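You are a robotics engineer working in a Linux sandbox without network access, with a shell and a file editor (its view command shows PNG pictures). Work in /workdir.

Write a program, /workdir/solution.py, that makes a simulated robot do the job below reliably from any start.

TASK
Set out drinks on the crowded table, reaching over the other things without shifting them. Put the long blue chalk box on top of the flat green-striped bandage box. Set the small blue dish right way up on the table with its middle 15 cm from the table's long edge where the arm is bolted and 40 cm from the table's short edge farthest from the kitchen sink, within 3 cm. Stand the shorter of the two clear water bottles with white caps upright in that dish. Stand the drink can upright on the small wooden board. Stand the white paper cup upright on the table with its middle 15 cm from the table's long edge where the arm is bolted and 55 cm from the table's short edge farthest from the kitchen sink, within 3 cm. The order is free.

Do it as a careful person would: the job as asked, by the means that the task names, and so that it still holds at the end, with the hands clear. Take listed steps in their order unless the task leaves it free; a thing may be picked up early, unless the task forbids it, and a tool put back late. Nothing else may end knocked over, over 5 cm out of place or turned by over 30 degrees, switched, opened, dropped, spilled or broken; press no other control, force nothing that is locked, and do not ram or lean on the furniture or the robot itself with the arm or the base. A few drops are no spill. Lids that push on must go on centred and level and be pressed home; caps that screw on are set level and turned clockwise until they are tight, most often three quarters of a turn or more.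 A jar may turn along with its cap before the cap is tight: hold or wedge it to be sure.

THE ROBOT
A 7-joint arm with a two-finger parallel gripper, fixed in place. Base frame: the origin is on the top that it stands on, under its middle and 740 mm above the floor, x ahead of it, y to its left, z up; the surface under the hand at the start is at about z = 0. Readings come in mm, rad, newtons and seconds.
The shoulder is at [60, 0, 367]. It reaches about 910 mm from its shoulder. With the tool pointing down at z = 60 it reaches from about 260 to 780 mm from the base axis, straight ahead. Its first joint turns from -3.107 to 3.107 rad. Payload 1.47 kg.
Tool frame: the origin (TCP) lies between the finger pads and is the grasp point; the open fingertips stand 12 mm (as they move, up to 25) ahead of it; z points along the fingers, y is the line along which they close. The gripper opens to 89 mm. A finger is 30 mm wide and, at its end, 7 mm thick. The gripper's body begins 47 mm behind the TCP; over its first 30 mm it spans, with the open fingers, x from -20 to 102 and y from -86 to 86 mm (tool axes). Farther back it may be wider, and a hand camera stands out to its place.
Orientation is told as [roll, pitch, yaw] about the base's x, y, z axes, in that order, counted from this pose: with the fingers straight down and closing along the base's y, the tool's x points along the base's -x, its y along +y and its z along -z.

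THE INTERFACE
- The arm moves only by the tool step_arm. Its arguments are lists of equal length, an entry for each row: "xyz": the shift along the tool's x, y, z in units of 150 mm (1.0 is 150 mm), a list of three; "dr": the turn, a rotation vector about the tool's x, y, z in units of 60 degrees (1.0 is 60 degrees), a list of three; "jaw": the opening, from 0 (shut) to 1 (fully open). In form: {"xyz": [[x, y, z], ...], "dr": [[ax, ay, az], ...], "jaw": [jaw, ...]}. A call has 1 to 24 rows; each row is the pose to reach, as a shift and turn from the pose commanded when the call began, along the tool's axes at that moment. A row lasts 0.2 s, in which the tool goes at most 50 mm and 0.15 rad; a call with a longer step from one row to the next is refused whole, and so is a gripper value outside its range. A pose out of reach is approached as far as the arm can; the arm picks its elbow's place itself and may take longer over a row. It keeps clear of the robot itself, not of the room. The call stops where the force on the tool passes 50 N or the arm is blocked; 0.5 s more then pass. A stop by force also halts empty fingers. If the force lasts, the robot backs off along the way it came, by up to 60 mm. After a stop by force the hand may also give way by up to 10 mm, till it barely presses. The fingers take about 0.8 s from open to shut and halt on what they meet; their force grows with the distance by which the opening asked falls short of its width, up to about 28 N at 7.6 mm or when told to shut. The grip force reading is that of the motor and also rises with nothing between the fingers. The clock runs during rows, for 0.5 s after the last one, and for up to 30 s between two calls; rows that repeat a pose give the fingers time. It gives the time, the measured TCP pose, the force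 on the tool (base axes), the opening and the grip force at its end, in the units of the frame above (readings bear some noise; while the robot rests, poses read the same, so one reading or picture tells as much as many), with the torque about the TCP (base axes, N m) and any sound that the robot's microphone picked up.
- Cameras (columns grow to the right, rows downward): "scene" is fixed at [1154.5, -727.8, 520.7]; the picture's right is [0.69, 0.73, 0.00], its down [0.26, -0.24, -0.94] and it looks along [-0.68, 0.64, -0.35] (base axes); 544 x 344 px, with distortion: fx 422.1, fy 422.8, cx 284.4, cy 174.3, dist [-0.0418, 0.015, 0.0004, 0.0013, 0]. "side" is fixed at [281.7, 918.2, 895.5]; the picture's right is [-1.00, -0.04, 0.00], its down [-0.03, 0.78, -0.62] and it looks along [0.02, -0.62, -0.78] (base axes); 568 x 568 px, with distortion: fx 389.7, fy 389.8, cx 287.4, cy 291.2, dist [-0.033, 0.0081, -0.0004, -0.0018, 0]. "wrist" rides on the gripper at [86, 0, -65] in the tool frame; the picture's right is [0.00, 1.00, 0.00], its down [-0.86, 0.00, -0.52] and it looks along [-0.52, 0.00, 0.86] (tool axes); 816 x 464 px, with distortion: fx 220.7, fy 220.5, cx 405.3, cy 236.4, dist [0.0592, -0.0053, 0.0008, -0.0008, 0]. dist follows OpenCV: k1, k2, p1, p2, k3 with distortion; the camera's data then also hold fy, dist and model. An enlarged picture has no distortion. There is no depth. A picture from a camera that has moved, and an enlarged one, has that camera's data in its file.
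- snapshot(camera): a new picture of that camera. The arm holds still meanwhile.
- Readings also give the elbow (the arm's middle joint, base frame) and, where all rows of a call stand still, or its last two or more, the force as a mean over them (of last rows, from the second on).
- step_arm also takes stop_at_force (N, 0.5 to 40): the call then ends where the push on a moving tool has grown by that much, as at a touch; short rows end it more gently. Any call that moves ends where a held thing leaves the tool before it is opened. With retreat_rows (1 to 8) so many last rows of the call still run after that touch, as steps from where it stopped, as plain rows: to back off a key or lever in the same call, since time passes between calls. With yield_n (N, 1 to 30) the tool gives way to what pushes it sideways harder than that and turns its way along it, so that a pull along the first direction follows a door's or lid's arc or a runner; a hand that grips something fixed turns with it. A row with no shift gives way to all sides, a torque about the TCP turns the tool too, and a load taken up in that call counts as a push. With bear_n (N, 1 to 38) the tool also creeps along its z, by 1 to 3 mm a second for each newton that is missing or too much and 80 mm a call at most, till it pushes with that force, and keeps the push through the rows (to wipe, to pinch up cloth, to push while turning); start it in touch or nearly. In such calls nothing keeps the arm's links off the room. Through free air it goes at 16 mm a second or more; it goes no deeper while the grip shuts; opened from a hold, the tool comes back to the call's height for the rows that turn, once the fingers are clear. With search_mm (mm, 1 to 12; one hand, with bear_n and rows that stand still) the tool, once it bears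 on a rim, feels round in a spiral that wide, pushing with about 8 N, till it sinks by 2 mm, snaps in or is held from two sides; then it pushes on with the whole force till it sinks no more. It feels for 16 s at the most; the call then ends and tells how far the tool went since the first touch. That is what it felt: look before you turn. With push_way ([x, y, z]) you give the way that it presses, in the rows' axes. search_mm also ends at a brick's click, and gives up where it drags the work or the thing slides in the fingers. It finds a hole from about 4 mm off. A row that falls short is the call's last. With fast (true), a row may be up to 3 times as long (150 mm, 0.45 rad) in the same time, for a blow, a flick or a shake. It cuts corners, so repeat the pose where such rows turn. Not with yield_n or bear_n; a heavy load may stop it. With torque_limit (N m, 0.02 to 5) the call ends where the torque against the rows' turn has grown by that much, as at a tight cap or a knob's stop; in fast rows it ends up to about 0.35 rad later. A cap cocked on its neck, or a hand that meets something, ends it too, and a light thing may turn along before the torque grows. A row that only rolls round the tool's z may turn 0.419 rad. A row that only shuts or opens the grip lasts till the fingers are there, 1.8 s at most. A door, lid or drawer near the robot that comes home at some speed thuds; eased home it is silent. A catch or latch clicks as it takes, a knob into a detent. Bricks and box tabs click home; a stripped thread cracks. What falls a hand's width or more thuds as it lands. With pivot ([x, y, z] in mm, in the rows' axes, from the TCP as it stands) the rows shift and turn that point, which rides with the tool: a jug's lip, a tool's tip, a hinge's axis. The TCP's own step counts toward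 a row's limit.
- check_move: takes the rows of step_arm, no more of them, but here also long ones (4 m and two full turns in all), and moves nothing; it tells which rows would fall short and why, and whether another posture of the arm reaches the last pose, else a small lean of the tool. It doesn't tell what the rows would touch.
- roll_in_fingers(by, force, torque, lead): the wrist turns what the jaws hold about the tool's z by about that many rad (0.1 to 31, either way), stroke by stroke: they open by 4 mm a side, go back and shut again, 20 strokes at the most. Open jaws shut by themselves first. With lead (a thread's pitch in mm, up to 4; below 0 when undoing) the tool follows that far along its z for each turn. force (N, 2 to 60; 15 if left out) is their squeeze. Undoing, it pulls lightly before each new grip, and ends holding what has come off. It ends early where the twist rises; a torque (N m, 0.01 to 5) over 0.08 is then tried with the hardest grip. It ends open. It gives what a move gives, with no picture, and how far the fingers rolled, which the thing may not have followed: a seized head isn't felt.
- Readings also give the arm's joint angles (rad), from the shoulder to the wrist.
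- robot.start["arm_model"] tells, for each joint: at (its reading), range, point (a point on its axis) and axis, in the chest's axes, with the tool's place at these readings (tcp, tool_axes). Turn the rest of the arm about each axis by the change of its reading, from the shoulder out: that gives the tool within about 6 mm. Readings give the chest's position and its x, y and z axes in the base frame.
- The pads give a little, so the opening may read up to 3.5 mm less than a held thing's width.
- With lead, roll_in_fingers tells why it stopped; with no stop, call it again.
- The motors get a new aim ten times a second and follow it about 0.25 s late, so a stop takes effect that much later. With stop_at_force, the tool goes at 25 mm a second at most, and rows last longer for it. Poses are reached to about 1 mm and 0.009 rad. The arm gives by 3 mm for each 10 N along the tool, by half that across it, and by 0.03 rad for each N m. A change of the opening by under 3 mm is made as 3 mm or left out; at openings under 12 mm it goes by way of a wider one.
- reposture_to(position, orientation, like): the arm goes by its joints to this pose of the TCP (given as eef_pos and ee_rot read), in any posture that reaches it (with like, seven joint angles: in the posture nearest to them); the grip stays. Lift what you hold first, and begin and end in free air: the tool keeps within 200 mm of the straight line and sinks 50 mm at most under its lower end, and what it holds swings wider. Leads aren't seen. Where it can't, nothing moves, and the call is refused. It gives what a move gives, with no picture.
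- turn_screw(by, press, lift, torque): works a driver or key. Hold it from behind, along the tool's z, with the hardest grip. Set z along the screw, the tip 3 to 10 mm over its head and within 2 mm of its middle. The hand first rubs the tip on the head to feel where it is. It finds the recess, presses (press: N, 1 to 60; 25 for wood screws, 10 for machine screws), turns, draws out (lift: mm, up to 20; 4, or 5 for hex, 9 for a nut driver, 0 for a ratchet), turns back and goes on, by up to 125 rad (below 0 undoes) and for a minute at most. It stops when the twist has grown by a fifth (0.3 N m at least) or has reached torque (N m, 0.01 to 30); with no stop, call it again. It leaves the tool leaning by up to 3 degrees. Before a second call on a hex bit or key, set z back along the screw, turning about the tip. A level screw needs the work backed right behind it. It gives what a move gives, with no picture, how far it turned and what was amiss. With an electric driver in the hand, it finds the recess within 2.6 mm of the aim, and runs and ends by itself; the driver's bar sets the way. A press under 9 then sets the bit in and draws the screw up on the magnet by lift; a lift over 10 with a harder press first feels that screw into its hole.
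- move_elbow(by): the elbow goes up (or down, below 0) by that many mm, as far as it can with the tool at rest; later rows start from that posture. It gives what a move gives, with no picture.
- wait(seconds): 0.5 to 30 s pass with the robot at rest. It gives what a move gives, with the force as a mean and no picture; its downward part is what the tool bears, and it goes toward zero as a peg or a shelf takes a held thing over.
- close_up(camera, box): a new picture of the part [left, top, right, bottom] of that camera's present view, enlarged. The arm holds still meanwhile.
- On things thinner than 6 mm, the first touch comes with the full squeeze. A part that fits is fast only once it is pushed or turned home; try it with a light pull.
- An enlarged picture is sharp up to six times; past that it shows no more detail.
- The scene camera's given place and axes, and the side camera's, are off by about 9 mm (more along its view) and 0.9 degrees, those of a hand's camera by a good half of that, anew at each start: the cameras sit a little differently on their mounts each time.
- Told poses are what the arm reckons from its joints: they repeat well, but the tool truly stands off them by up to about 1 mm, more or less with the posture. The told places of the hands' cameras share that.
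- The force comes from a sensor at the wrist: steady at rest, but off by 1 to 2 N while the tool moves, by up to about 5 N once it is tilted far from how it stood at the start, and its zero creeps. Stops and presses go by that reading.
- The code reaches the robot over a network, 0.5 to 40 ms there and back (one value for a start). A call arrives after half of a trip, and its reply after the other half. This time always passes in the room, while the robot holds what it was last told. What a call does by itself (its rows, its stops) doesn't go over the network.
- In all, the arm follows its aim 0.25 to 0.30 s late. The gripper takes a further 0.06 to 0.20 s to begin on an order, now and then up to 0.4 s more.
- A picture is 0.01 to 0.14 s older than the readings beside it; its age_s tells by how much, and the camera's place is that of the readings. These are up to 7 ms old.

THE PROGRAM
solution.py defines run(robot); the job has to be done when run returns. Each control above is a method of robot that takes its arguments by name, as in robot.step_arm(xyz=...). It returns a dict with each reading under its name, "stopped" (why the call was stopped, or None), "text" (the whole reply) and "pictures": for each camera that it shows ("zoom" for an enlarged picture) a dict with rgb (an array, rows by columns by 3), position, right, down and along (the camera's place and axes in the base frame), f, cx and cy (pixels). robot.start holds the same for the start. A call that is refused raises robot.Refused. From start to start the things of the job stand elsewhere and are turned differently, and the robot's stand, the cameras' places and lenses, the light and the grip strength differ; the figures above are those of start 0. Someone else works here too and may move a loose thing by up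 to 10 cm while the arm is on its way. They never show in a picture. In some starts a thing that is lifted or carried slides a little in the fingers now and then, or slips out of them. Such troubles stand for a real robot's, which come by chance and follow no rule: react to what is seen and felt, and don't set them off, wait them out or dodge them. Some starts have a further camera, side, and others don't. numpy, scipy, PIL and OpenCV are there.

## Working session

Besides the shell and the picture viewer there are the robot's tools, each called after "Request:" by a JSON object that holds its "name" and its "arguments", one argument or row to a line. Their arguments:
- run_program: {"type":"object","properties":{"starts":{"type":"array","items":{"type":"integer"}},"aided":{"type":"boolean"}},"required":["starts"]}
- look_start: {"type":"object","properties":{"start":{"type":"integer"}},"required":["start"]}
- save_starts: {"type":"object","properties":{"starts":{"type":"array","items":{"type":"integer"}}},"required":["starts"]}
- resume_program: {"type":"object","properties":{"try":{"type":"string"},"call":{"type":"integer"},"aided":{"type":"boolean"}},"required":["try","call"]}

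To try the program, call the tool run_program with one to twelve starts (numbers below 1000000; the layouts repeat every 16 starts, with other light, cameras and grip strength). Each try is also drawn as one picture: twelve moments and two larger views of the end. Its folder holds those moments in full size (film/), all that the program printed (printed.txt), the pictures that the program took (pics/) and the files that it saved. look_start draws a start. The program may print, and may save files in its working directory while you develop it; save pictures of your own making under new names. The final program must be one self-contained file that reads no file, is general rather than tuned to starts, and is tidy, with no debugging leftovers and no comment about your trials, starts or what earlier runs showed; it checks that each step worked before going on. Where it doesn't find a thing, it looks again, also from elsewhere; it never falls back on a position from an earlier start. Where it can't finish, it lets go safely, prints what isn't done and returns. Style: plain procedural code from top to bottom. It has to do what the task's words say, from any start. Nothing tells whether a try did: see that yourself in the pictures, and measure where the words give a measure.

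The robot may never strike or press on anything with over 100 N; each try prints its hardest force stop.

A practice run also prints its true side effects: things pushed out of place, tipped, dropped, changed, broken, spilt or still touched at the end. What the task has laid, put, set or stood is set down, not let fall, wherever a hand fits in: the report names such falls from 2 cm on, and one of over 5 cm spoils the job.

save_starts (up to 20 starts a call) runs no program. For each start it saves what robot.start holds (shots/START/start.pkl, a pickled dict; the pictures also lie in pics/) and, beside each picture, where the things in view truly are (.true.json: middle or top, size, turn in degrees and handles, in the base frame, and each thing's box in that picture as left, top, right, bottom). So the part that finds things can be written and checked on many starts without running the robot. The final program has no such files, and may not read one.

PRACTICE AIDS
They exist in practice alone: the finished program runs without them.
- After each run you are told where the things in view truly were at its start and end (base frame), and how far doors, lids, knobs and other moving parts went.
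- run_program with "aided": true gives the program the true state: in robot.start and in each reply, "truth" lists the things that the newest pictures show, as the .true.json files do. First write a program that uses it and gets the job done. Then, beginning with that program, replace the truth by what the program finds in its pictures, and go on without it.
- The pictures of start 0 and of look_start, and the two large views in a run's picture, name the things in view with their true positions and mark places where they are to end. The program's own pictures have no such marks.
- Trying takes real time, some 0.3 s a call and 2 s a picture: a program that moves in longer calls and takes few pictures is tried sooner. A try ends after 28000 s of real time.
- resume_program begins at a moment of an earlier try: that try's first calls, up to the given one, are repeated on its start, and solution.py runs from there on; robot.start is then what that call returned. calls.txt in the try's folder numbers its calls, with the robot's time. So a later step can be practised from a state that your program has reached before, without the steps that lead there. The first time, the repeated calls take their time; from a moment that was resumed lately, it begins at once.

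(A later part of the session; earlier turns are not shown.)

View /workdir/tmp/m_side_0.png

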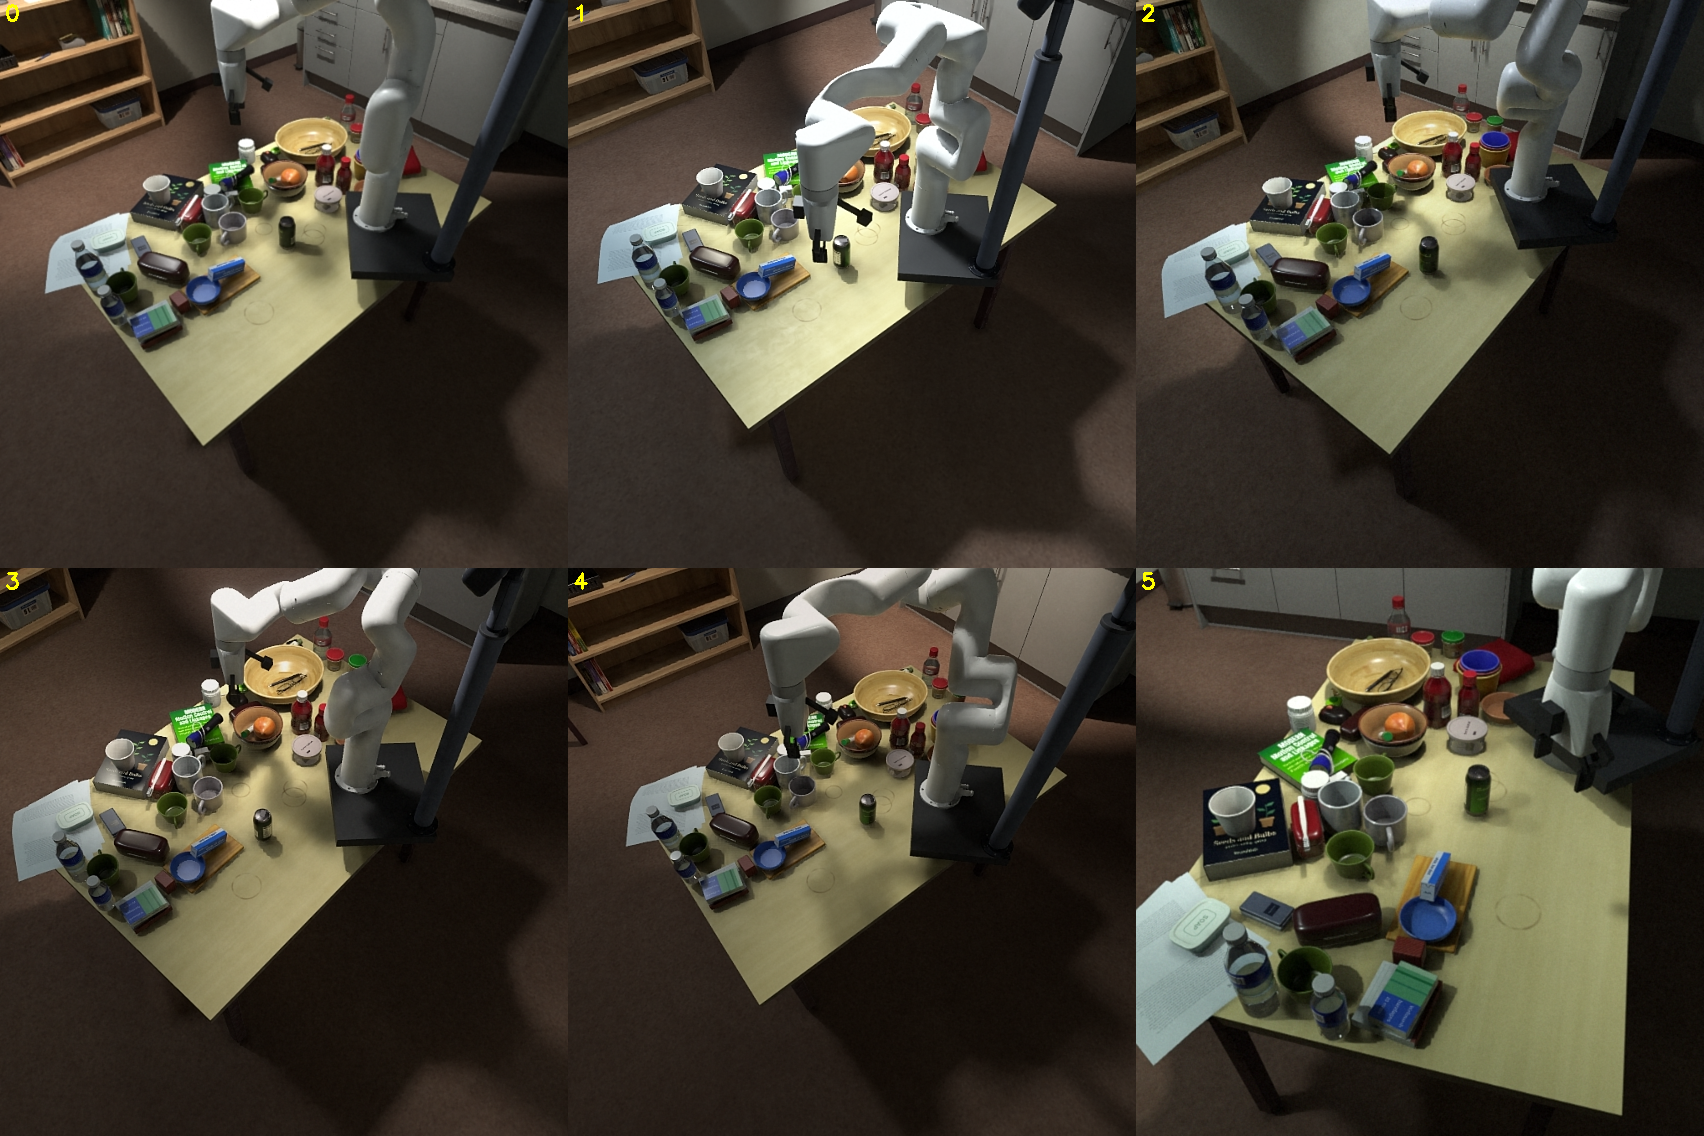

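View /workdir/tmp/m_side_1.png

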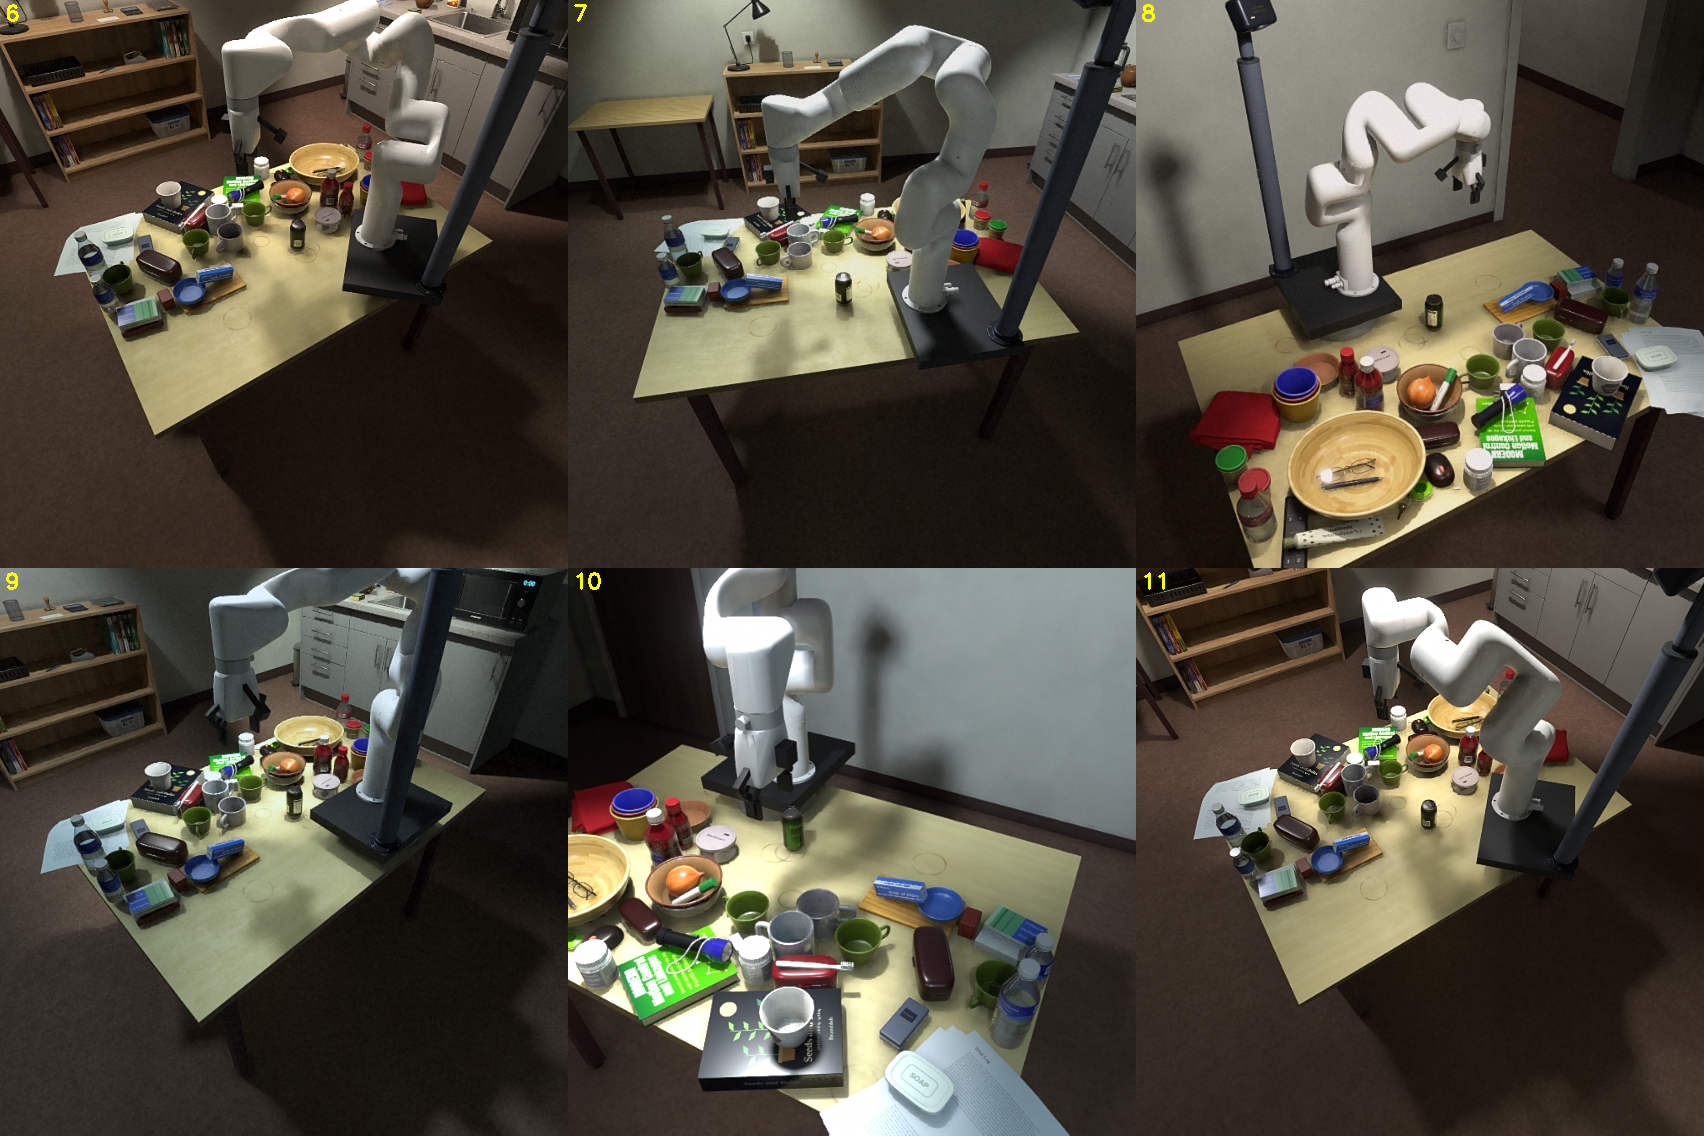

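View /workdir/tmp/m_side_2.png

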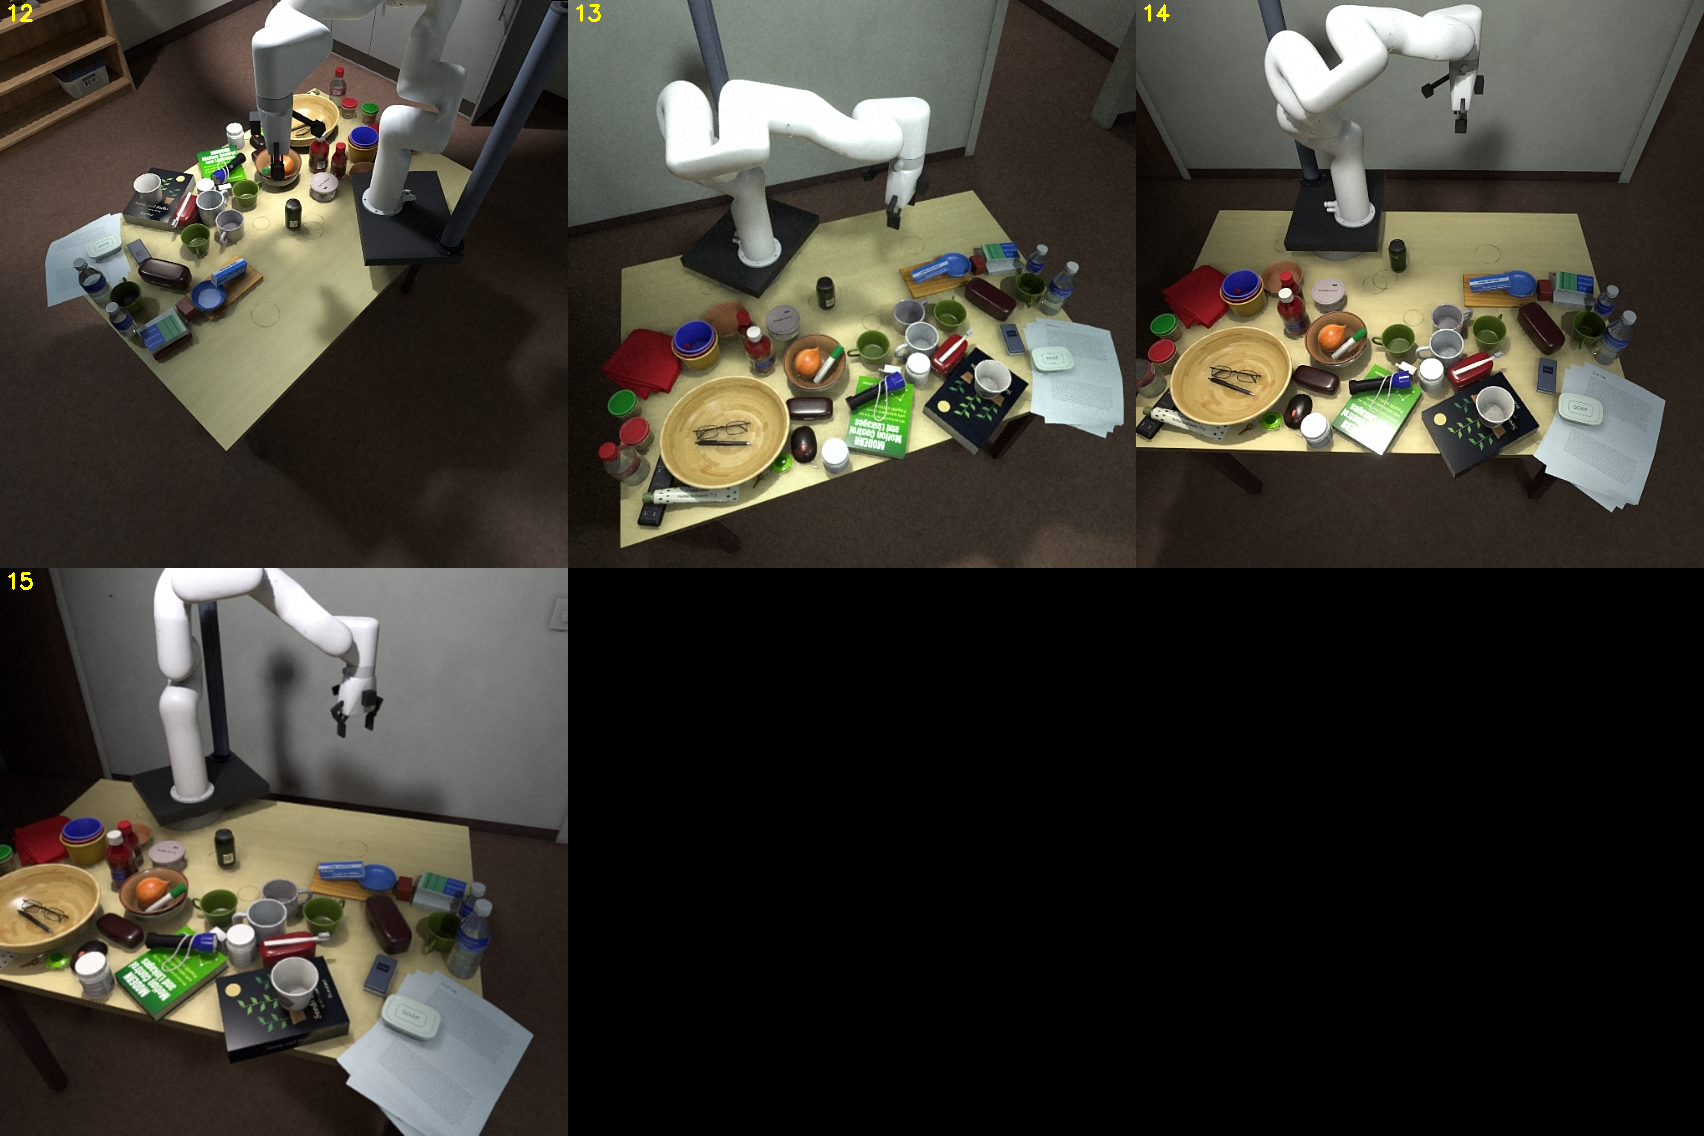

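```bash
cd /workdir; cat > tmp/tr.py <<'E'
import json,sys,collections
D=collections.defaultdict(dict)
for i in range(16):
    for c in ('scene','side','wrist'):
        for t in json.load(open(f'shots/{i}/pics/000_{c}.true.json'))['things']:
            t=dict(t);t.pop('box',None)
            D[t.pop('name')][i]=t
for n in D:
    print('##',n,len(D[n]))
    if len(D[n])>=12:
        for i in sorted(D[n]): print('  ',i,D[n][i])
E
python3 tmp/tr.py
```

```text
## blue chalk box 16
   0 {'centre': [491.0, 172.0, 43.0], 'size': [112.0, 26.0, 36.0], 'yaw': 43.0, 'tilt': 16, 'foot_top_z': [11.0, 76.0]}
   1 {'centre': [491.0, 172.0, 43.0], 'size': [112.0, 26.0, 36.0], 'yaw': 43.0, 'tilt': 16, 'foot_top_z': [11.0, 76.0]}
   2 {'centre': [526.0, 207.0, 43.0], 'size': [112.0, 26.0, 36.0], 'yaw': 43.0, 'tilt': 16, 'foot_top_z': [11.0, 76.0]}
   3 {'centre': [491.0, 172.0, 43.0], 'size': [112.0, 26.0, 36.0], 'yaw': 43.0, 'tilt': 16, 'foot_top_z': [11.0, 76.0]}
   4 {'centre': [491.0, 172.0, 43.0], 'size': [112.0, 26.0, 36.0], 'yaw': 43.0, 'tilt': 16, 'foot_top_z': [11.0, 76.0]}
   5 {'centre': [526.0, 207.0, 43.0], 'size': [112.0, 26.0, 36.0], 'yaw': 43.0, 'tilt': 16, 'foot_top_z': [11.0, 76.0]}
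   6 {'centre': [526.0, 207.0, 43.0], 'size': [112.0, 26.0, 36.0], 'yaw': 43.0, 'tilt': 16, 'foot_top_z': [11.0, 76.0]}
   7 {'centre': [519.0, -226.0, 43.0], 'size': [112.0, 26.0, 36.0], 'yaw': -2.0, 'tilt': 16, 'foot_top_z': [11.0, 76.0]}
   8 {'centre': [469.0, -226.0, 43.0], 'size': [112.0, 26.0, 36.0], 'yaw': -2.0, 'tilt': 16, 'foot_top_z': [11.0, 76.0]}
   9 {'centre': [226.0, 469.0, 43.0], 'size': [112.0, 26.0, 36.0], 'yaw': 88.0, 'tilt': 16, 'foot_top_z': [11.0, 76.0]}
   10 {'centre': [469.0, -226.0, 43.0], 'size': [112.0, 26.0, 36.0], 'yaw': -2.0, 'tilt': 16, 'foot_top_z': [11.0, 76.0]}
   11 {'centre': [526.0, 207.0, 43.0], 'size': [112.0, 26.0, 36.0], 'yaw': 43.0, 'tilt': 16, 'foot_top_z': [11.0, 76.0]}
   12 {'centre': [526.0, 207.0, 43.0], 'size': [112.0, 26.0, 36.0], 'yaw': 43.0, 'tilt': 16, 'foot_top_z': [11.0, 76.0]}
   13 {'centre': [526.0, 207.0, 43.0], 'size': [112.0, 26.0, 36.0], 'yaw': 43.0, 'tilt': 16, 'foot_top_z': [11.0, 76.0]}
   14 {'centre': [469.0, -226.0, 43.0], 'size': [112.0, 26.0, 36.0], 'yaw': -2.0, 'tilt': 16, 'foot_top_z': [11.0, 76.0]}
   15 {'centre': [526.0, 207.0, 43.0], 'size': [112.0, 26.0, 36.0], 'yaw': 43.0, 'tilt': 16, 'foot_top_z': [11.0, 76.0]}
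## bandage box 16
   0 {'centre': [661.0, 355.0, 31.0], 'size': [108.0, 66.0, 21.0], 'yaw': 33.0, 'tilt': 0, 'foot_top_z': [20.0, 41.0]}
   1 {'centre': [661.0, 355.0, 31.0], 'size': [108.0, 66.0, 21.0], 'yaw': 33.0, 'tilt': 0, 'foot_top_z': [20.0, 41.0]}
   2 {'centre': [696.0, 390.0, 31.0], 'size': [108.0, 66.0, 21.0], 'yaw': 33.0, 'tilt': 0, 'foot_top_z': [20.0, 41.0]}
   3 {'centre': [661.0, 355.0, 31.0], 'size': [108.0, 66.0, 21.0], 'yaw': 33.0, 'tilt': 0, 'foot_top_z': [20.0, 41.0]}
   4 {'centre': [661.0, 355.0, 31.0], 'size': [108.0, 66.0, 21.0], 'yaw': 33.0, 'tilt': 0, 'foot_top_z': [20.0, 41.0]}
   5 {'centre': [696.0, 390.0, 31.0], 'size': [108.0, 66.0, 21.0], 'yaw': 33.0, 'tilt': 0, 'foot_top_z': [20.0, 41.0]}
   6 {'centre': [696.0, 390.0, 31.0], 'size': [108.0, 66.0, 21.0], 'yaw': 33.0, 'tilt': 0, 'foot_top_z': [20.0, 41.0]}
   7 {'centre': [768.0, -216.0, 31.0], 'size': [108.0, 66.0, 21.0], 'yaw': -12.0, 'tilt': 0, 'foot_top_z': [20.0, 41.0]}
   8 {'centre': [718.0, -216.0, 31.0], 'size': [108.0, 66.0, 21.0], 'yaw': -12.0, 'tilt': 0, 'foot_top_z': [20.0, 41.0]}
   9 {'centre': [216.0, 718.0, 31.0], 'size': [108.0, 66.0, 21.0], 'yaw': 78.0, 'tilt': 0, 'foot_top_z': [20.0, 41.0]}
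   10 {'centre': [718.0, -216.0, 31.0], 'size': [108.0, 66.0, 21.0], 'yaw': -12.0, 'tilt': 0, 'foot_top_z': [20.0, 41.0]}
   11 {'centre': [696.0, 390.0, 31.0], 'size': [108.0, 66.0, 21.0], 'yaw': 33.0, 'tilt': 0, 'foot_top_z': [20.0, 41.0]}
   12 {'centre': [696.0, 390.0, 31.0], 'size': [108.0, 66.0, 21.0], 'yaw': 33.0, 'tilt': 0, 'foot_top_z': [20.0, 41.0]}
   13 {'centre': [696.0, 390.0, 31.0], 'size': [108.0, 66.0, 21.0], 'yaw': 33.0, 'tilt': 0, 'foot_top_z': [20.0, 41.0]}
   14 {'centre': [718.0, -216.0, 31.0], 'size': [108.0, 66.0, 21.0], 'yaw': -12.0, 'tilt': 0, 'foot_top_z': [20.0, 41.0]}
   15 {'centre': [696.0, 390.0, 31.0], 'size': [108.0, 66.0, 21.0], 'yaw': 33.0, 'tilt': 0, 'foot_top_z': [20.0, 41.0]}
## blue dish 16
   0 {'centre': [549.0, 240.0, 24.0], 'size': [98.0, 97.0, 26.0], 'yaw': 45.0, 'tilt': 0, 'foot_top_z': [11.0, 37.0]}
   1 {'centre': [549.0, 240.0, 24.0], 'size': [98.0, 97.0, 26.0], 'yaw': 45.0, 'tilt': 0, 'foot_top_z': [11.0, 37.0]}
   2 {'centre': [584.0, 276.0, 24.0], 'size': [98.0, 97.0, 26.0], 'yaw': 45.0, 'tilt': 0, 'foot_top_z': [11.0, 37.0]}
   3 {'centre': [549.0, 240.0, 24.0], 'size': [98.0, 97.0, 26.0], 'yaw': 45.0, 'tilt': 0, 'foot_top_z': [11.0, 37.0]}
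   4 {'centre': [549.0, 240.0, 24.0], 'size': [98.0, 97.0, 26.0], 'yaw': 45.0, 'tilt': 0, 'foot_top_z': [11.0, 37.0]}
   5 {'centre': [584.0, 276.0, 24.0], 'size': [98.0, 97.0, 26.0], 'yaw': 45.0, 'tilt': 0, 'foot_top_z': [11.0, 37.0]}
   6 {'centre': [584.0, 276.0, 24.0], 'size': [98.0, 97.0, 26.0], 'yaw': 45.0, 'tilt': 0, 'foot_top_z': [11.0, 37.0]}
   7 {'centre': [608.0, -218.0, 24.0], 'size': [98.0, 97.0, 26.0], 'yaw': 0.0, 'tilt': 0, 'foot_top_z': [11.0, 37.0]}
   8 {'centre': [558.0, -218.0, 24.0], 'size': [98.0, 97.0, 26.0], 'yaw': 0.0, 'tilt': 0, 'foot_top_z': [11.0, 37.0]}
   9 {'centre': [218.0, 558.0, 24.0], 'size': [98.0, 97.0, 26.0], 'yaw': 90.0, 'tilt': 0, 'foot_top_z': [11.0, 37.0]}
   10 {'centre': [558.0, -218.0, 24.0], 'size': [98.0, 97.0, 26.0], 'yaw': 0.0, 'tilt': 0, 'foot_top_z': [11.0, 37.0]}
   11 {'centre': [584.0, 276.0, 24.0], 'size': [98.0, 97.0, 26.0], 'yaw': 45.0, 'tilt': 0, 'foot_top_z': [11.0, 37.0]}
   12 {'centre': [584.0, 276.0, 24.0], 'size': [98.0, 97.0, 26.0], 'yaw': 45.0, 'tilt': 0, 'foot_top_z': [11.0, 37.0]}
   13 {'centre': [584.0, 276.0, 24.0], 'size': [98.0, 97.0, 26.0], 'yaw': 45.0, 'tilt': 0, 'foot_top_z': [11.0, 37.0]}
   14 {'centre': [558.0, -218.0, 24.0], 'size': [98.0, 97.0, 26.0], 'yaw': 0.0, 'tilt': 0, 'foot_top_z': [11.0, 37.0]}
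   15 {'centre': [584.0, 276.0, 24.0], 'size': [98.0, 97.0, 26.0], 'yaw': 45.0, 'tilt': 0, 'foot_top_z': [11.0, 37.0]}
## bare table strip 16
   0 {'top': [120.0, 120.0, 0.0], 'size': [1160.0, 230.0], 'yaw': 45.0}
   1 {'top': [120.0, 120.0, 0.0], 'size': [1160.0, 230.0], 'yaw': 45.0}
   2 {'top': [156.0, 156.0, 0.0], 'size': [1160.0, 230.0], 'yaw': 45.0}
   3 {'top': [120.0, 120.0, 0.0], 'size': [1160.0, 230.0], 'yaw': 45.0}
   4 {'top': [120.0, 120.0, 0.0], 'size': [1160.0, 230.0], 'yaw': 45.0}
   5 {'top': [156.0, 156.0, 0.0], 'size': [1160.0, 230.0], 'yaw': 45.0}
   6 {'top': [156.0, 156.0, 0.0], 'size': [1160.0, 230.0], 'yaw': 45.0}
   7 {'top': [220.0, 0.0, 0.0], 'size': [1160.0, 230.0], 'yaw': 0.0}
   8 {'top': [170.0, 0.0, 0.0], 'size': [1160.0, 230.0], 'yaw': 0.0}
   9 {'top': [0.0, 170.0, 0.0], 'size': [1160.0, 230.0], 'yaw': 90.0}
   10 {'top': [170.0, 0.0, 0.0], 'size': [1160.0, 230.0], 'yaw': 0.0}
   11 {'top': [156.0, 156.0, 0.0], 'size': [1160.0, 230.0], 'yaw': 45.0}
   12 {'top': [156.0, 156.0, 0.0], 'size': [1160.0, 230.0], 'yaw': 45.0}
   13 {'top': [156.0, 156.0, 0.0], 'size': [1160.0, 230.0], 'yaw': 45.0}
   14 {'top': [170.0, 0.0, 0.0], 'size': [1160.0, 230.0], 'yaw': 0.0}
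   15 {'top': [156.0, 156.0, 0.0], 'size': [1160.0, 230.0], 'yaw': 45.0}
## small water bottle 16
   0 {'centre': [769.0, 328.0, 63.0], 'size': [50.0, 50.0, 126.0], 'yaw': -5.0, 'tilt': 0, 'foot_top_z': [0.0, 126.0]}
   1 {'centre': [769.0, 328.0, 63.0], 'size': [50.0, 50.0, 126.0], 'yaw': -5.0, 'tilt': 0, 'foot_top_z': [0.0, 126.0]}
   2 {'centre': [805.0, 363.0, 63.0], 'size': [50.0, 50.0, 126.0], 'yaw': -5.0, 'tilt': 0, 'foot_top_z': [0.0, 126.0]}
   3 {'centre': [769.0, 328.0, 63.0], 'size': [50.0, 50.0, 126.0], 'yaw': -5.0, 'tilt': 0, 'foot_top_z': [0.0, 126.0]}
   4 {'centre': [769.0, 328.0, 63.0], 'size': [50.0, 50.0, 126.0], 'yaw': -5.0, 'tilt': 0, 'foot_top_z': [0.0, 126.0]}
   5 {'centre': [805.0, 363.0, 63.0], 'size': [50.0, 50.0, 126.0], 'yaw': -5.0, 'tilt': 0, 'foot_top_z': [0.0, 126.0]}
   6 {'centre': [805.0, 363.0, 63.0], 'size': [50.0, 50.0, 126.0], 'yaw': -5.0, 'tilt': 0, 'foot_top_z': [0.0, 126.0]}
   7 {'centre': [826.0, -312.0, 63.0], 'size': [50.0, 50.0, 126.0], 'yaw': -50.0, 'tilt': 0, 'foot_top_z': [0.0, 126.0]}
   8 {'centre': [776.0, -312.0, 63.0], 'size': [50.0, 50.0, 126.0], 'yaw': -50.0, 'tilt': 0, 'foot_top_z': [0.0, 126.0]}
   9 {'centre': [312.0, 776.0, 63.0], 'size': [50.0, 50.0, 126.0], 'yaw': 40.0, 'tilt': 0, 'foot_top_z': [0.0, 126.0]}
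   10 {'centre': [776.0, -312.0, 63.0], 'size': [50.0, 50.0, 126.0], 'yaw': -50.0, 'tilt': 0, 'foot_top_z': [0.0, 126.0]}
   11 {'centre': [805.0, 363.0, 63.0], 'size': [50.0, 50.0, 126.0], 'yaw': -5.0, 'tilt': 0, 'foot_top_z': [0.0, 126.0]}
   12 {'centre': [805.0, 363.0, 63.0], 'size': [50.0, 50.0, 126.0], 'yaw': -5.0, 'tilt': 0, 'foot_top_z': [0.0, 126.0]}
   13 {'centre': [805.0, 363.0, 63.0], 'size': [50.0, 50.0, 126.0], 'yaw': -5.0, 'tilt': 0, 'foot_top_z': [0.0, 126.0]}
   14 {'centre': [776.0, -312.0, 63.0], 'size': [50.0, 50.0, 126.0], 'yaw': -50.0, 'tilt': 0, 'foot_top_z': [0.0, 126.0]}
   15 {'centre': [805.0, 363.0, 63.0], 'size': [50.0, 50.0, 126.0], 'yaw': -5.0, 'tilt': 0, 'foot_top_z': [0.0, 126.0]}
## drink can 16
   0 {'centre': [322.0, 25.0, 53.0], 'size': [53.0, 53.0, 106.0], 'yaw': 104.0, 'tilt': 0, 'foot_top_z': [0.0, 106.0]}
   1 {'centre': [307.0, 109.0, 53.0], 'size': [53.0, 53.0, 106.0], 'yaw': -79.0, 'tilt': 0, 'foot_top_z': [0.0, 106.0]}
   2 {'centre': [376.0, 197.0, 53.0], 'size': [53.0, 53.0, 106.0], 'yaw': 137.0, 'tilt': 0, 'foot_top_z': [0.0, 106.0]}
   3 {'centre': [338.0, 126.0, 53.0], 'size': [53.0, 53.0, 106.0], 'yaw': -17.0, 'tilt': 0, 'foot_top_z': [0.0, 106.0]}
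   4 {'centre': [276.0, 54.0, 53.0], 'size': [53.0, 53.0, 106.0], 'yaw': -162.0, 'tilt': 0, 'foot_top_z': [0.0, 106.0]}
   5 {'centre': [338.0, 61.0, 53.0], 'size': [53.0, 53.0, 106.0], 'yaw': -171.0, 'tilt': 0, 'foot_top_z': [0.0, 106.0]}
   6 {'centre': [309.0, -9.0, 53.0], 'size': [53.0, 53.0, 106.0], 'yaw': 56.0, 'tilt': 0, 'foot_top_z': [0.0, 106.0]}
   7 {'centre': [273.0, -130.0, 53.0], 'size': [53.0, 53.0, 106.0], 'yaw': -9.0, 'tilt': 0, 'foot_top_z': [0.0, 106.0]}
   8 {'centre': [216.0, -175.0, 53.0], 'size': [53.0, 53.0, 106.0], 'yaw': 90.0, 'tilt': 0, 'foot_top_z': [0.0, 106.0]}
   9 {'centre': [242.0, 181.0, 53.0], 'size': [53.0, 53.0, 106.0], 'yaw': 23.0, 'tilt': 0, 'foot_top_z': [0.0, 106.0]}
   10 {'centre': [159.0, -160.0, 53.0], 'size': [53.0, 53.0, 106.0], 'yaw': 68.0, 'tilt': 0, 'foot_top_z': [0.0, 106.0]}
   11 {'centre': [313.0, 57.0, 53.0], 'size': [53.0, 53.0, 106.0], 'yaw': 39.0, 'tilt': 0, 'foot_top_z': [0.0, 106.0]}
   12 {'centre': [334.0, 3.0, 53.0], 'size': [53.0, 53.0, 106.0], 'yaw': 46.0, 'tilt': 0, 'foot_top_z': [0.0, 106.0]}
   13 {'centre': [292.0, -19.0, 53.0], 'size': [53.0, 53.0, 106.0], 'yaw': -77.0, 'tilt': 0, 'foot_top_z': [0.0, 106.0]}
   14 {'centre': [199.0, -135.0, 53.0], 'size': [53.0, 53.0, 106.0], 'yaw': -45.0, 'tilt': 0, 'foot_top_z': [0.0, 106.0]}
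   15 {'centre': [307.0, -13.0, 53.0], 'size': [53.0, 53.0, 106.0], 'yaw': -54.0, 'tilt': 0, 'foot_top_z': [0.0, 106.0]}
## small wooden board 16
   0 {'centre': [509.0, 195.0, 6.0], 'size': [205.0, 122.0, 11.0], 'yaw': 45.0, 'tilt': 0, 'foot_top_z': [0.0, 11.0]}
   1 {'centre': [509.0, 195.0, 6.0], 'size': [205.0, 122.0, 11.0], 'yaw': 45.0, 'tilt': 0, 'foot_top_z': [0.0, 11.0]}
   2 {'centre': [545.0, 230.0, 6.0], 'size': [205.0, 122.0, 11.0], 'yaw': 45.0, 'tilt': 0, 'foot_top_z': [0.0, 11.0]}
   3 {'centre': [509.0, 195.0, 6.0], 'size': [205.0, 122.0, 11.0], 'yaw': 45.0, 'tilt': 0, 'foot_top_z': [0.0, 11.0]}
   4 {'centre': [509.0, 195.0, 6.0], 'size': [205.0, 122.0, 11.0], 'yaw': 45.0, 'tilt': 0, 'foot_top_z': [0.0, 11.0]}
   5 {'centre': [545.0, 230.0, 6.0], 'size': [205.0, 122.0, 11.0], 'yaw': 45.0, 'tilt': 0, 'foot_top_z': [0.0, 11.0]}
   6 {'centre': [545.0, 230.0, 6.0], 'size': [205.0, 122.0, 11.0], 'yaw': 45.0, 'tilt': 0, 'foot_top_z': [0.0, 11.0]}
   7 {'centre': [548.0, -222.0, 6.0], 'size': [205.0, 122.0, 11.0], 'yaw': 0.0, 'tilt': 0, 'foot_top_z': [0.0, 11.0]}
   8 {'centre': [498.0, -222.0, 6.0], 'size': [205.0, 122.0, 11.0], 'yaw': 0.0, 'tilt': 0, 'foot_top_z': [0.0, 11.0]}
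   9 {'centre': [222.0, 498.0, 6.0], 'size': [205.0, 122.0, 11.0], 'yaw': 90.0, 'tilt': 0, 'foot_top_z': [0.0, 11.0]}
   10 {'centre': [498.0, -222.0, 6.0], 'size': [205.0, 122.0, 11.0], 'yaw': 0.0, 'tilt': 0, 'foot_top_z': [0.0, 11.0]}
   11 {'centre': [545.0, 230.0, 6.0], 'size': [205.0, 122.0, 11.0], 'yaw': 45.0, 'tilt': 0, 'foot_top_z': [0.0, 11.0]}
   12 {'centre': [545.0, 230.0, 6.0], 'size': [205.0, 122.0, 11.0], 'yaw': 45.0, 'tilt': 0, 'foot_top_z': [0.0, 11.0]}
   13 {'centre': [545.0, 230.0, 6.0], 'size': [205.0, 122.0, 11.0], 'yaw': 45.0, 'tilt': 0, 'foot_top_z': [0.0, 11.0]}
   14 {'centre': [498.0, -222.0, 6.0], 'size': [205.0, 122.0, 11.0], 'yaw': 0.0, 'tilt': 0, 'foot_top_z': [0.0, 11.0]}
   15 {'centre': [545.0, 230.0, 6.0], 'size': [205.0, 122.0, 11.0], 'yaw': 45.0, 'tilt': 0, 'foot_top_z': [0.0, 11.0]}
## paper cup 16
   0 {'centre': [756.0, -130.0, 80.0], 'size': [81.0, 79.0, 70.0], 'yaw': 18.0, 'tilt': 0, 'foot_top_z': [45.0, 115.0]}
   1 {'centre': [756.0, -130.0, 80.0], 'size': [81.0, 79.0, 70.0], 'yaw': 18.0, 'tilt': 0, 'foot_top_z': [45.0, 115.0]}
   2 {'centre': [791.0, -94.0, 80.0], 'size': [81.0, 79.0, 70.0], 'yaw': 18.0, 'tilt': 0, 'foot_top_z': [45.0, 115.0]}
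   3 {'centre': [756.0, -130.0, 80.0], 'size': [81.0, 79.0, 70.0], 'yaw': 18.0, 'tilt': 0, 'foot_top_z': [45.0, 115.0]}
   4 {'centre': [756.0, -130.0, 80.0], 'size': [81.0, 79.0, 70.0], 'yaw': 18.0, 'tilt': 0, 'foot_top_z': [45.0, 115.0]}
   5 {'centre': [791.0, -94.0, 80.0], 'size': [81.0, 79.0, 70.0], 'yaw': 18.0, 'tilt': 0, 'foot_top_z': [45.0, 115.0]}
   6 {'centre': [791.0, -94.0, 80.0], 'size': [81.0, 79.0, 70.0], 'yaw': 18.0, 'tilt': 0, 'foot_top_z': [45.0, 115.0]}
   7 {'centre': [493.0, -626.0, 80.0], 'size': [81.0, 79.0, 70.0], 'yaw': -27.0, 'tilt': 0, 'foot_top_z': [45.0, 115.0]}
   8 {'centre': [443.0, -626.0, 80.0], 'size': [81.0, 79.0, 70.0], 'yaw': -27.0, 'tilt': 0, 'foot_top_z': [45.0, 115.0]}
   9 {'centre': [626.0, 443.0, 80.0], 'size': [81.0, 79.0, 70.0], 'yaw': 63.0, 'tilt': 0, 'foot_top_z': [45.0, 115.0]}
   10 {'centre': [443.0, -626.0, 80.0], 'size': [81.0, 79.0, 70.0], 'yaw': -27.0, 'tilt': 0, 'foot_top_z': [45.0, 115.0]}
   11 {'centre': [791.0, -94.0, 80.0], 'size': [81.0, 79.0, 70.0], 'yaw': 18.0, 'tilt': 0, 'foot_top_z': [45.0, 115.0]}
   12 {'centre': [791.0, -94.0, 80.0], 'size': [81.0, 79.0, 70.0], 'yaw': 18.0, 'tilt': 0, 'foot_top_z': [45.0, 115.0]}
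   13 {'centre': [791.0, -94.0, 80.0], 'size': [81.0, 79.0, 70.0], 'yaw': 18.0, 'tilt': 0, 'foot_top_z': [45.0, 115.0]}
   14 {'centre': [443.0, -626.0, 80.0], 'size': [81.0, 79.0, 70.0], 'yaw': -27.0, 'tilt': 0, 'foot_top_z': [45.0, 115.0]}
   15 {'centre': [791.0, -94.0, 80.0], 'size': [81.0, 79.0, 70.0], 'yaw': 18.0, 'tilt': 0, 'foot_top_z': [45.0, 115.0]}
## marker cap 8
## flashlight switch 5
## vitamin bottle cap 10
## flashlight 4
## wrist strap 1
## green cup 12
   0 {'centre': [441.0, -157.0, 29.0], 'size': [116.0, 86.0, 59.0], 'yaw': -139.0, 'tilt': 0, 'foot_top_z': [0.0, 59.0], 'handles': [[401.0, -192.0, 38.0]]}
   2 {'centre': [477.0, -122.0, 29.0], 'size': [116.0, 86.0, 59.0], 'yaw': -139.0, 'tilt': 0, 'foot_top_z': [0.0, 59.0], 'handles': [[437.0, -156.0, 38.0]]}
   3 {'centre': [441.0, -157.0, 29.0], 'size': [116.0, 86.0, 59.0], 'yaw': -139.0, 'tilt': 0, 'foot_top_z': [0.0, 59.0], 'handles': [[401.0, -192.0, 38.0]]}
   4 {'centre': [441.0, -157.0, 29.0], 'size': [116.0, 86.0, 59.0], 'yaw': -139.0, 'tilt': 0, 'foot_top_z': [0.0, 59.0], 'handles': [[401.0, -192.0, 38.0]]}
   5 {'centre': [632.0, 91.0, 29.0], 'size': [118.0, 88.0, 59.0], 'yaw': 100.0, 'tilt': 0, 'foot_top_z': [0.0, 59.0], 'handles': [[622.0, 144.0, 38.0]]}
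   6 {'centre': [632.0, 91.0, 29.0], 'size': [118.0, 88.0, 59.0], 'yaw': 100.0, 'tilt': 0, 'foot_top_z': [0.0, 59.0], 'handles': [[622.0, 144.0, 38.0]]}
   7 {'centre': [251.0, -423.0, 29.0], 'size': [116.0, 86.0, 59.0], 'yaw': 176.0, 'tilt': 0, 'foot_top_z': [0.0, 59.0], 'handles': [[198.0, -419.0, 38.0]]}
   9 {'centre': [423.0, 201.0, 29.0], 'size': [116.0, 86.0, 59.0], 'yaw': -94.0, 'tilt': 0, 'foot_top_z': [0.0, 59.0], 'handles': [[419.0, 148.0, 38.0]]}
   10 {'centre': [201.0, -423.0, 29.0], 'size': [116.0, 86.0, 59.0], 'yaw': 176.0, 'tilt': 0, 'foot_top_z': [0.0, 59.0], 'handles': [[148.0, -419.0, 38.0]]}
   11 {'centre': [477.0, -122.0, 29.0], 'size': [116.0, 86.0, 59.0], 'yaw': -139.0, 'tilt': 0, 'foot_top_z': [0.0, 59.0], 'handles': [[437.0, -156.0, 38.0]]}
   12 {'centre': [632.0, 91.0, 29.0], 'size': [118.0, 88.0, 59.0], 'yaw': 100.0, 'tilt': 0, 'foot_top_z': [0.0, 59.0], 'handles': [[622.0, 144.0, 38.0]]}
   13 {'centre': [477.0, -122.0, 29.0], 'size': [116.0, 86.0, 59.0], 'yaw': -139.0, 'tilt': 0, 'foot_top_z': [0.0, 59.0], 'handles': [[437.0, -156.0, 38.0]]}
## flashlight tail cap 1
## green marker 4
## red wooden block 3
## onion 2
## cherry drink bottle cap 2
## brown bowl 1
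## low grey mug 9
## white mug 8
## toothbrush 5
## red tin lid 5
## large glasses case lid 4
## white memo pad 1
## white charger 1
## vitamin bottle 1
## tub lid 1
```

```bash
cd /workdir; mkdir -p dev; cat > dev/base.py <<'E'
import pickle, time
import numpy as np
import cv2
from scipy.spatial.transform import Rotation as Rot

DOWN = np.diag([-1.0, 1.0, -1.0])
S = {}

def pose_of(r):
    return np.array(r["eef_pos"], float), Rot.from_euler("xyz", r["ee_rot"]).as_matrix() @ DOWN

def tool(yaw, tilt=0.0, side=0.0):
    """yaw: heading the camera looks toward; tilt: fingers lean toward heading"""
    return Rot.from_euler("ZYX", [yaw, -tilt, side], degrees=True).as_matrix() @ DOWN

def rows_to(p0, R0, p, R, step=40.0, turn=0.13):
    d = R0.T @ (np.asarray(p, float) - p0)
    w = Rot.from_matrix(R0.T @ R).as_rotvec()
    n = int(max(1, np.ceil(np.linalg.norm(d) / step), np.ceil(np.linalg.norm(w) / turn)))
    return d, w, n

def go(robot, p, R, jaw=None, step=40.0, **kw):
    if jaw is not None: S['jaw'] = jaw
    while True:
        p0, R0 = pose_of(S['r'])
        d, w, n = rows_to(p0, R0, p, R, step)
        k = min(n, 24)
        t = np.arange(1, k + 1)[:, None] / n
        S['r'] = r = robot.step_arm(xyz=(t * d / 150).tolist(), dr=(t * w / np.radians(60)).tolist(), jaw=[S['jaw']] * k, **kw)
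        if k == n or r['stopped']:
            return r
E
cat dev/base.py > solution.py; cat >> solution.py <<'E'

def run(robot):
    S['r'] = robot.start; S['jaw'] = 1.0
    print([a for a in dir(robot) if not a.startswith('_')])
    out = []
    t=time.time()
    r = go(robot, [450, 150, 280], tool(30, 15))
    print('step', time.time()-t, r.keys(), list(r['pictures'])); print(r['text'])
    t=time.time()
    r = robot.snapshot(camera='wrist'); print('snap', time.time()-t, r['text']); out.append(r)
    t=time.time()
    r = robot.close_up(camera='wrist', box=[204, 0, 612, 300]); print('close', time.time()-t, r['text']); out.append(r)
    print({k:(v if k!='rgb' else v.shape) for k,v in r['pictures']['zoom'].items()})
    r = robot.close_up(camera='wrist', box=[0, 0, 816, 464]); out.append(r)
    print({k:(v if k!='rgb' else v.shape) for k,v in r['pictures']['zoom'].items()})
    r = robot.close_up(camera='wrist', box=[340, 60, 480, 200]); out.append(r)
    print({k:(v if k!='rgb' else v.shape) for k,v in r['pictures']['zoom'].items()})
    r = robot.close_up(camera='scene', box=[250, 0, 450, 200]); out.append(r)
    r = robot.close_up(camera='side', box=[120, 40, 360, 280]); out.append(r)
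    p0,R0 = pose_of(S['r'])
    for p,R in (([769,328,118],tool(25,0)),([769,328,118],tool(25,30)),([159,-160,90],tool(-60,0)),([159,-160,90],tool(120,0))):
        d,w,n = rows_to(p0,R0,p,R)
        r = robot.check_move(xyz=[(d/150).tolist()], dr=[(w/np.radians(60)).tolist()], jaw=[1.0])
        print(r)
    pickle.dump(out, open('out.pkl','wb'))
E
```

```text
(no output)
```

Request:
{"name": "run_program", "arguments": {
  "starts": [0],
  "aided": true
}}

```text
start 0: the program ran to its end; ended at 3 s after 11 calls; force stops 0; side effects: blue box doesn't lie flat; picture: runs/002_start0/film.png
truly, at the start (base frame, mm): blue chalk box middle [491.0, 172.0, 43.0], turned 43.0 degrees; bandage box middle [661.0, 355.0, 31.0], turned 33.0 degrees; blue dish middle [549.0, 240.0, 24.0], turned 45.0 degrees; bare table strip top [120.0, 120.0, 0.0], turned 45.0 degrees; small water bottle middle [769.0, 328.0, 63.0], turned -5.0 degrees; drink can middle [322.0, 25.0, 53.0], turned 104.0 degrees; small wooden board middle [509.0, 195.0, 6.0], turned 45.0 degrees; paper cup middle [756.0, -130.0, 80.0], turned 18.0 degrees; marker cap middle [384.0, -217.0, 72.0], turned -24.0 degrees; flashlight switch middle [503.0, -256.0, 60.0], slid to -0.0 (shut 0.0, open 7.0); vitamin bottle cap middle [582.0, -155.0, 71.0], turned 150.0 degrees; flashlight middle [514.0, -259.0, 47.0], turned 146.0 degrees; wrist strap middle [532.0, -258.0, 44.0]; green cup middle [441.0, -157.0, 29.0], turned -139.0 degrees; flashlight tail cap middle [474.0, -316.0, 45.0], turned 146.0 degrees; green marker middle [372.0, -253.0, 47.0], turned -24.0 degrees
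truly, at the end (base frame, mm): blue chalk box middle [491.0, 172.0, 43.0], turned 43.0 degrees; bandage box middle [661.0, 355.0, 31.0], turned 33.0 degrees; blue dish middle [549.0, 240.0, 24.0], turned 45.0 degrees; bare table strip top [120.0, 120.0, 0.0], turned 45.0 degrees; small water bottle middle [769.0, 328.0, 63.0], turned -5.0 degrees; drink can middle [322.0, 25.0, 53.0], turned 104.0 degrees; small wooden board middle [509.0, 195.0, 6.0], turned 45.0 degrees; paper cup middle [756.0, -130.0, 80.0], turned 18.0 degrees; low grey mug middle [503.0, 6.0, 32.0], turned 70.0 degrees; green cup middle [596.0, 55.0, 29.0], turned 100.0 degrees; red wooden block middle [609.0, 281.0, 21.0], turned 45.0 degrees; large glasses case lid middle [682.0, 162.0, 45.0], turned to -0.0 degrees (shut 0.0, open 108.0); large glasses case middle [682.0, 162.0, 14.0], turned -17.0 degrees; toothbrush middle [649.0, -57.0, 69.0], turned 72.0 degrees; white mug middle [549.0, -95.0, 42.0], turned -128.0 degrees; red tin lid middle [640.0, -75.0, 52.0], turned to -0.0 degrees (shut 0.0, open 108.0)
truly, parts that move: flashlight switch slides from 0 (shut) to 7 (open) mm: -0 at the start, -0 to -0 on the way, -0 at the end; large glasses case lid turns from 0 (shut) to 108 (open) degrees: -0 at the start, -0 to -0 on the way, -0 at the end; red tin lid turns from 0 (shut) to 108 (open) degrees: -0 at the start, -0 to -0 on the way, -0 at the end
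 the arm reaches the last pose)", 'truth': [{'name': 'blue chalk box', 'centre': [491.0, 172.0, 43.0], 'size': [112.0, 26.0, 36.0], 'yaw': 43.0, 'tilt': 16, 'foot_top_z': [11.0, 76.0]}, {'name': 'bandage box', 'centre': [661.0, 355.0, 31.0], 'size': [108.0, 66.0, 21.0], 'yaw': 33.0, 'tilt': 0, 'foot_top_z': [20.0, 41.0]}, {'name': 'blue dish', 'centre': [549.0, 240.0, 24.0], 'size': [98.0, 97.0, 26.0], 'yaw': 45.0, 'tilt': 0, 'foot_top_z': [11.0, 37.0]}, {'name': 'bare table strip', 'top': [120.0, 120.0, 0.0], 'size': [1160.0, 230.0], 'yaw': 45.0}, {'name': 'small water bottle', 'centre': [769.0, 328.0, 63.0], 'size': [50.0, 50.0, 126.0], 'yaw': -5.0, 'tilt': 0, 'foot_top_z': [0.0, 126.0]}, {'name': 'drink can', 'centre': [322.0, 25.0, 53.0], 'size': [53.0, 53.0, 106.0], 'yaw': 104.0, 'tilt': 0, 'foot_top_z': [0.0, 106.0]}, {'name': 'small wooden board', 'centre': [509.0, 195.0, 6.0], 'size': [205.0, 122.0, 11.0], 'yaw': 45.0, 'tilt': 0, 'foot_top_z': [0.0, 11.0]}, {'name': 'paper cup', 'centre': [756.0, -130.0, 80.0], 'size': [81.0, 79.0, 70.0], 'yaw': 18.0, 'tilt': 0, 'foot_top_z': [45.0, 115.0]}, {'name': 'low grey mug', 'centre': [503.0, 6.0, 32.0], 'size': [125.0, 86.0, 64.0], 'yaw': 70.0, 'tilt': 0, 'foot_top_z': [0.0, 64.0], 'handles': [[522.0, 58.0, 37.0]]}, {'name': 'green cup', 'centre': [596.0, 55.0, 29.0], 'size': [118.0, 88.0, 59.0], 'yaw': 100.0, 'tilt': 0, 'foot_top_z': [0.0, 59.0], 'handles': [[587.0, 109.0, 38.0]]}, {'name': 'red wooden block', 'centre': [609.0, 281.0, 21.0], 'size': [34.0, 50.0, 42.0], 'yaw': 45.0, 'tilt': 0, 'foot_top_z': [0.0, 42.0]}, {'name': 'large glasses case lid', 'centre': [682.0, 162.0, 45.0], 'handles': [[672.0, 126.0, 31.0]], 'moves': 'turns', 'axis': [-0.96, 0.29, 0.0], 'pivot': [693.0, 195.0, 28.0], 'now': -0.0, 'shut_open':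 [0.0, 108.0]}, {'name': 'large glasses case', 'centre': [682.0, 162.0, 14.0], 'size': [150.0, 68.0, 27.0], 'yaw': -17.0, 'tilt': 0, 'foot_top_z': [0.0, 27.0]}, {'name': 'toothbrush', 'centre': [649.0, -57.0, 69.0], 'size': [140.0, 11.0, 14.0], 'yaw': 72.0, 'tilt': 7, 'foot_top_z': [54.0, 84.0]}, {'name': 'white mug', 'centre': [549.0, -95.0, 42.0], 'size': [124.0, 85.0, 83.0], 'yaw': -128.0, 'tilt': 0, 'foot_top_z': [0.0, 83.0], 'handles': [[515.0, -139.0, 47.0]]}, {'name': 'red tin lid', 'centre': [640.0, -75.0, 52.0], 'handles': [[669.0, -84.0, 41.0]], 'moves': 'turns', 'axis': [-0.28, -0.96, 0.0], 'pivot': [612.0, -67.0, 38.0], 'now': -0.0, 'shut_open': [0.0, 108.0]}], 'pictures': {}}
```

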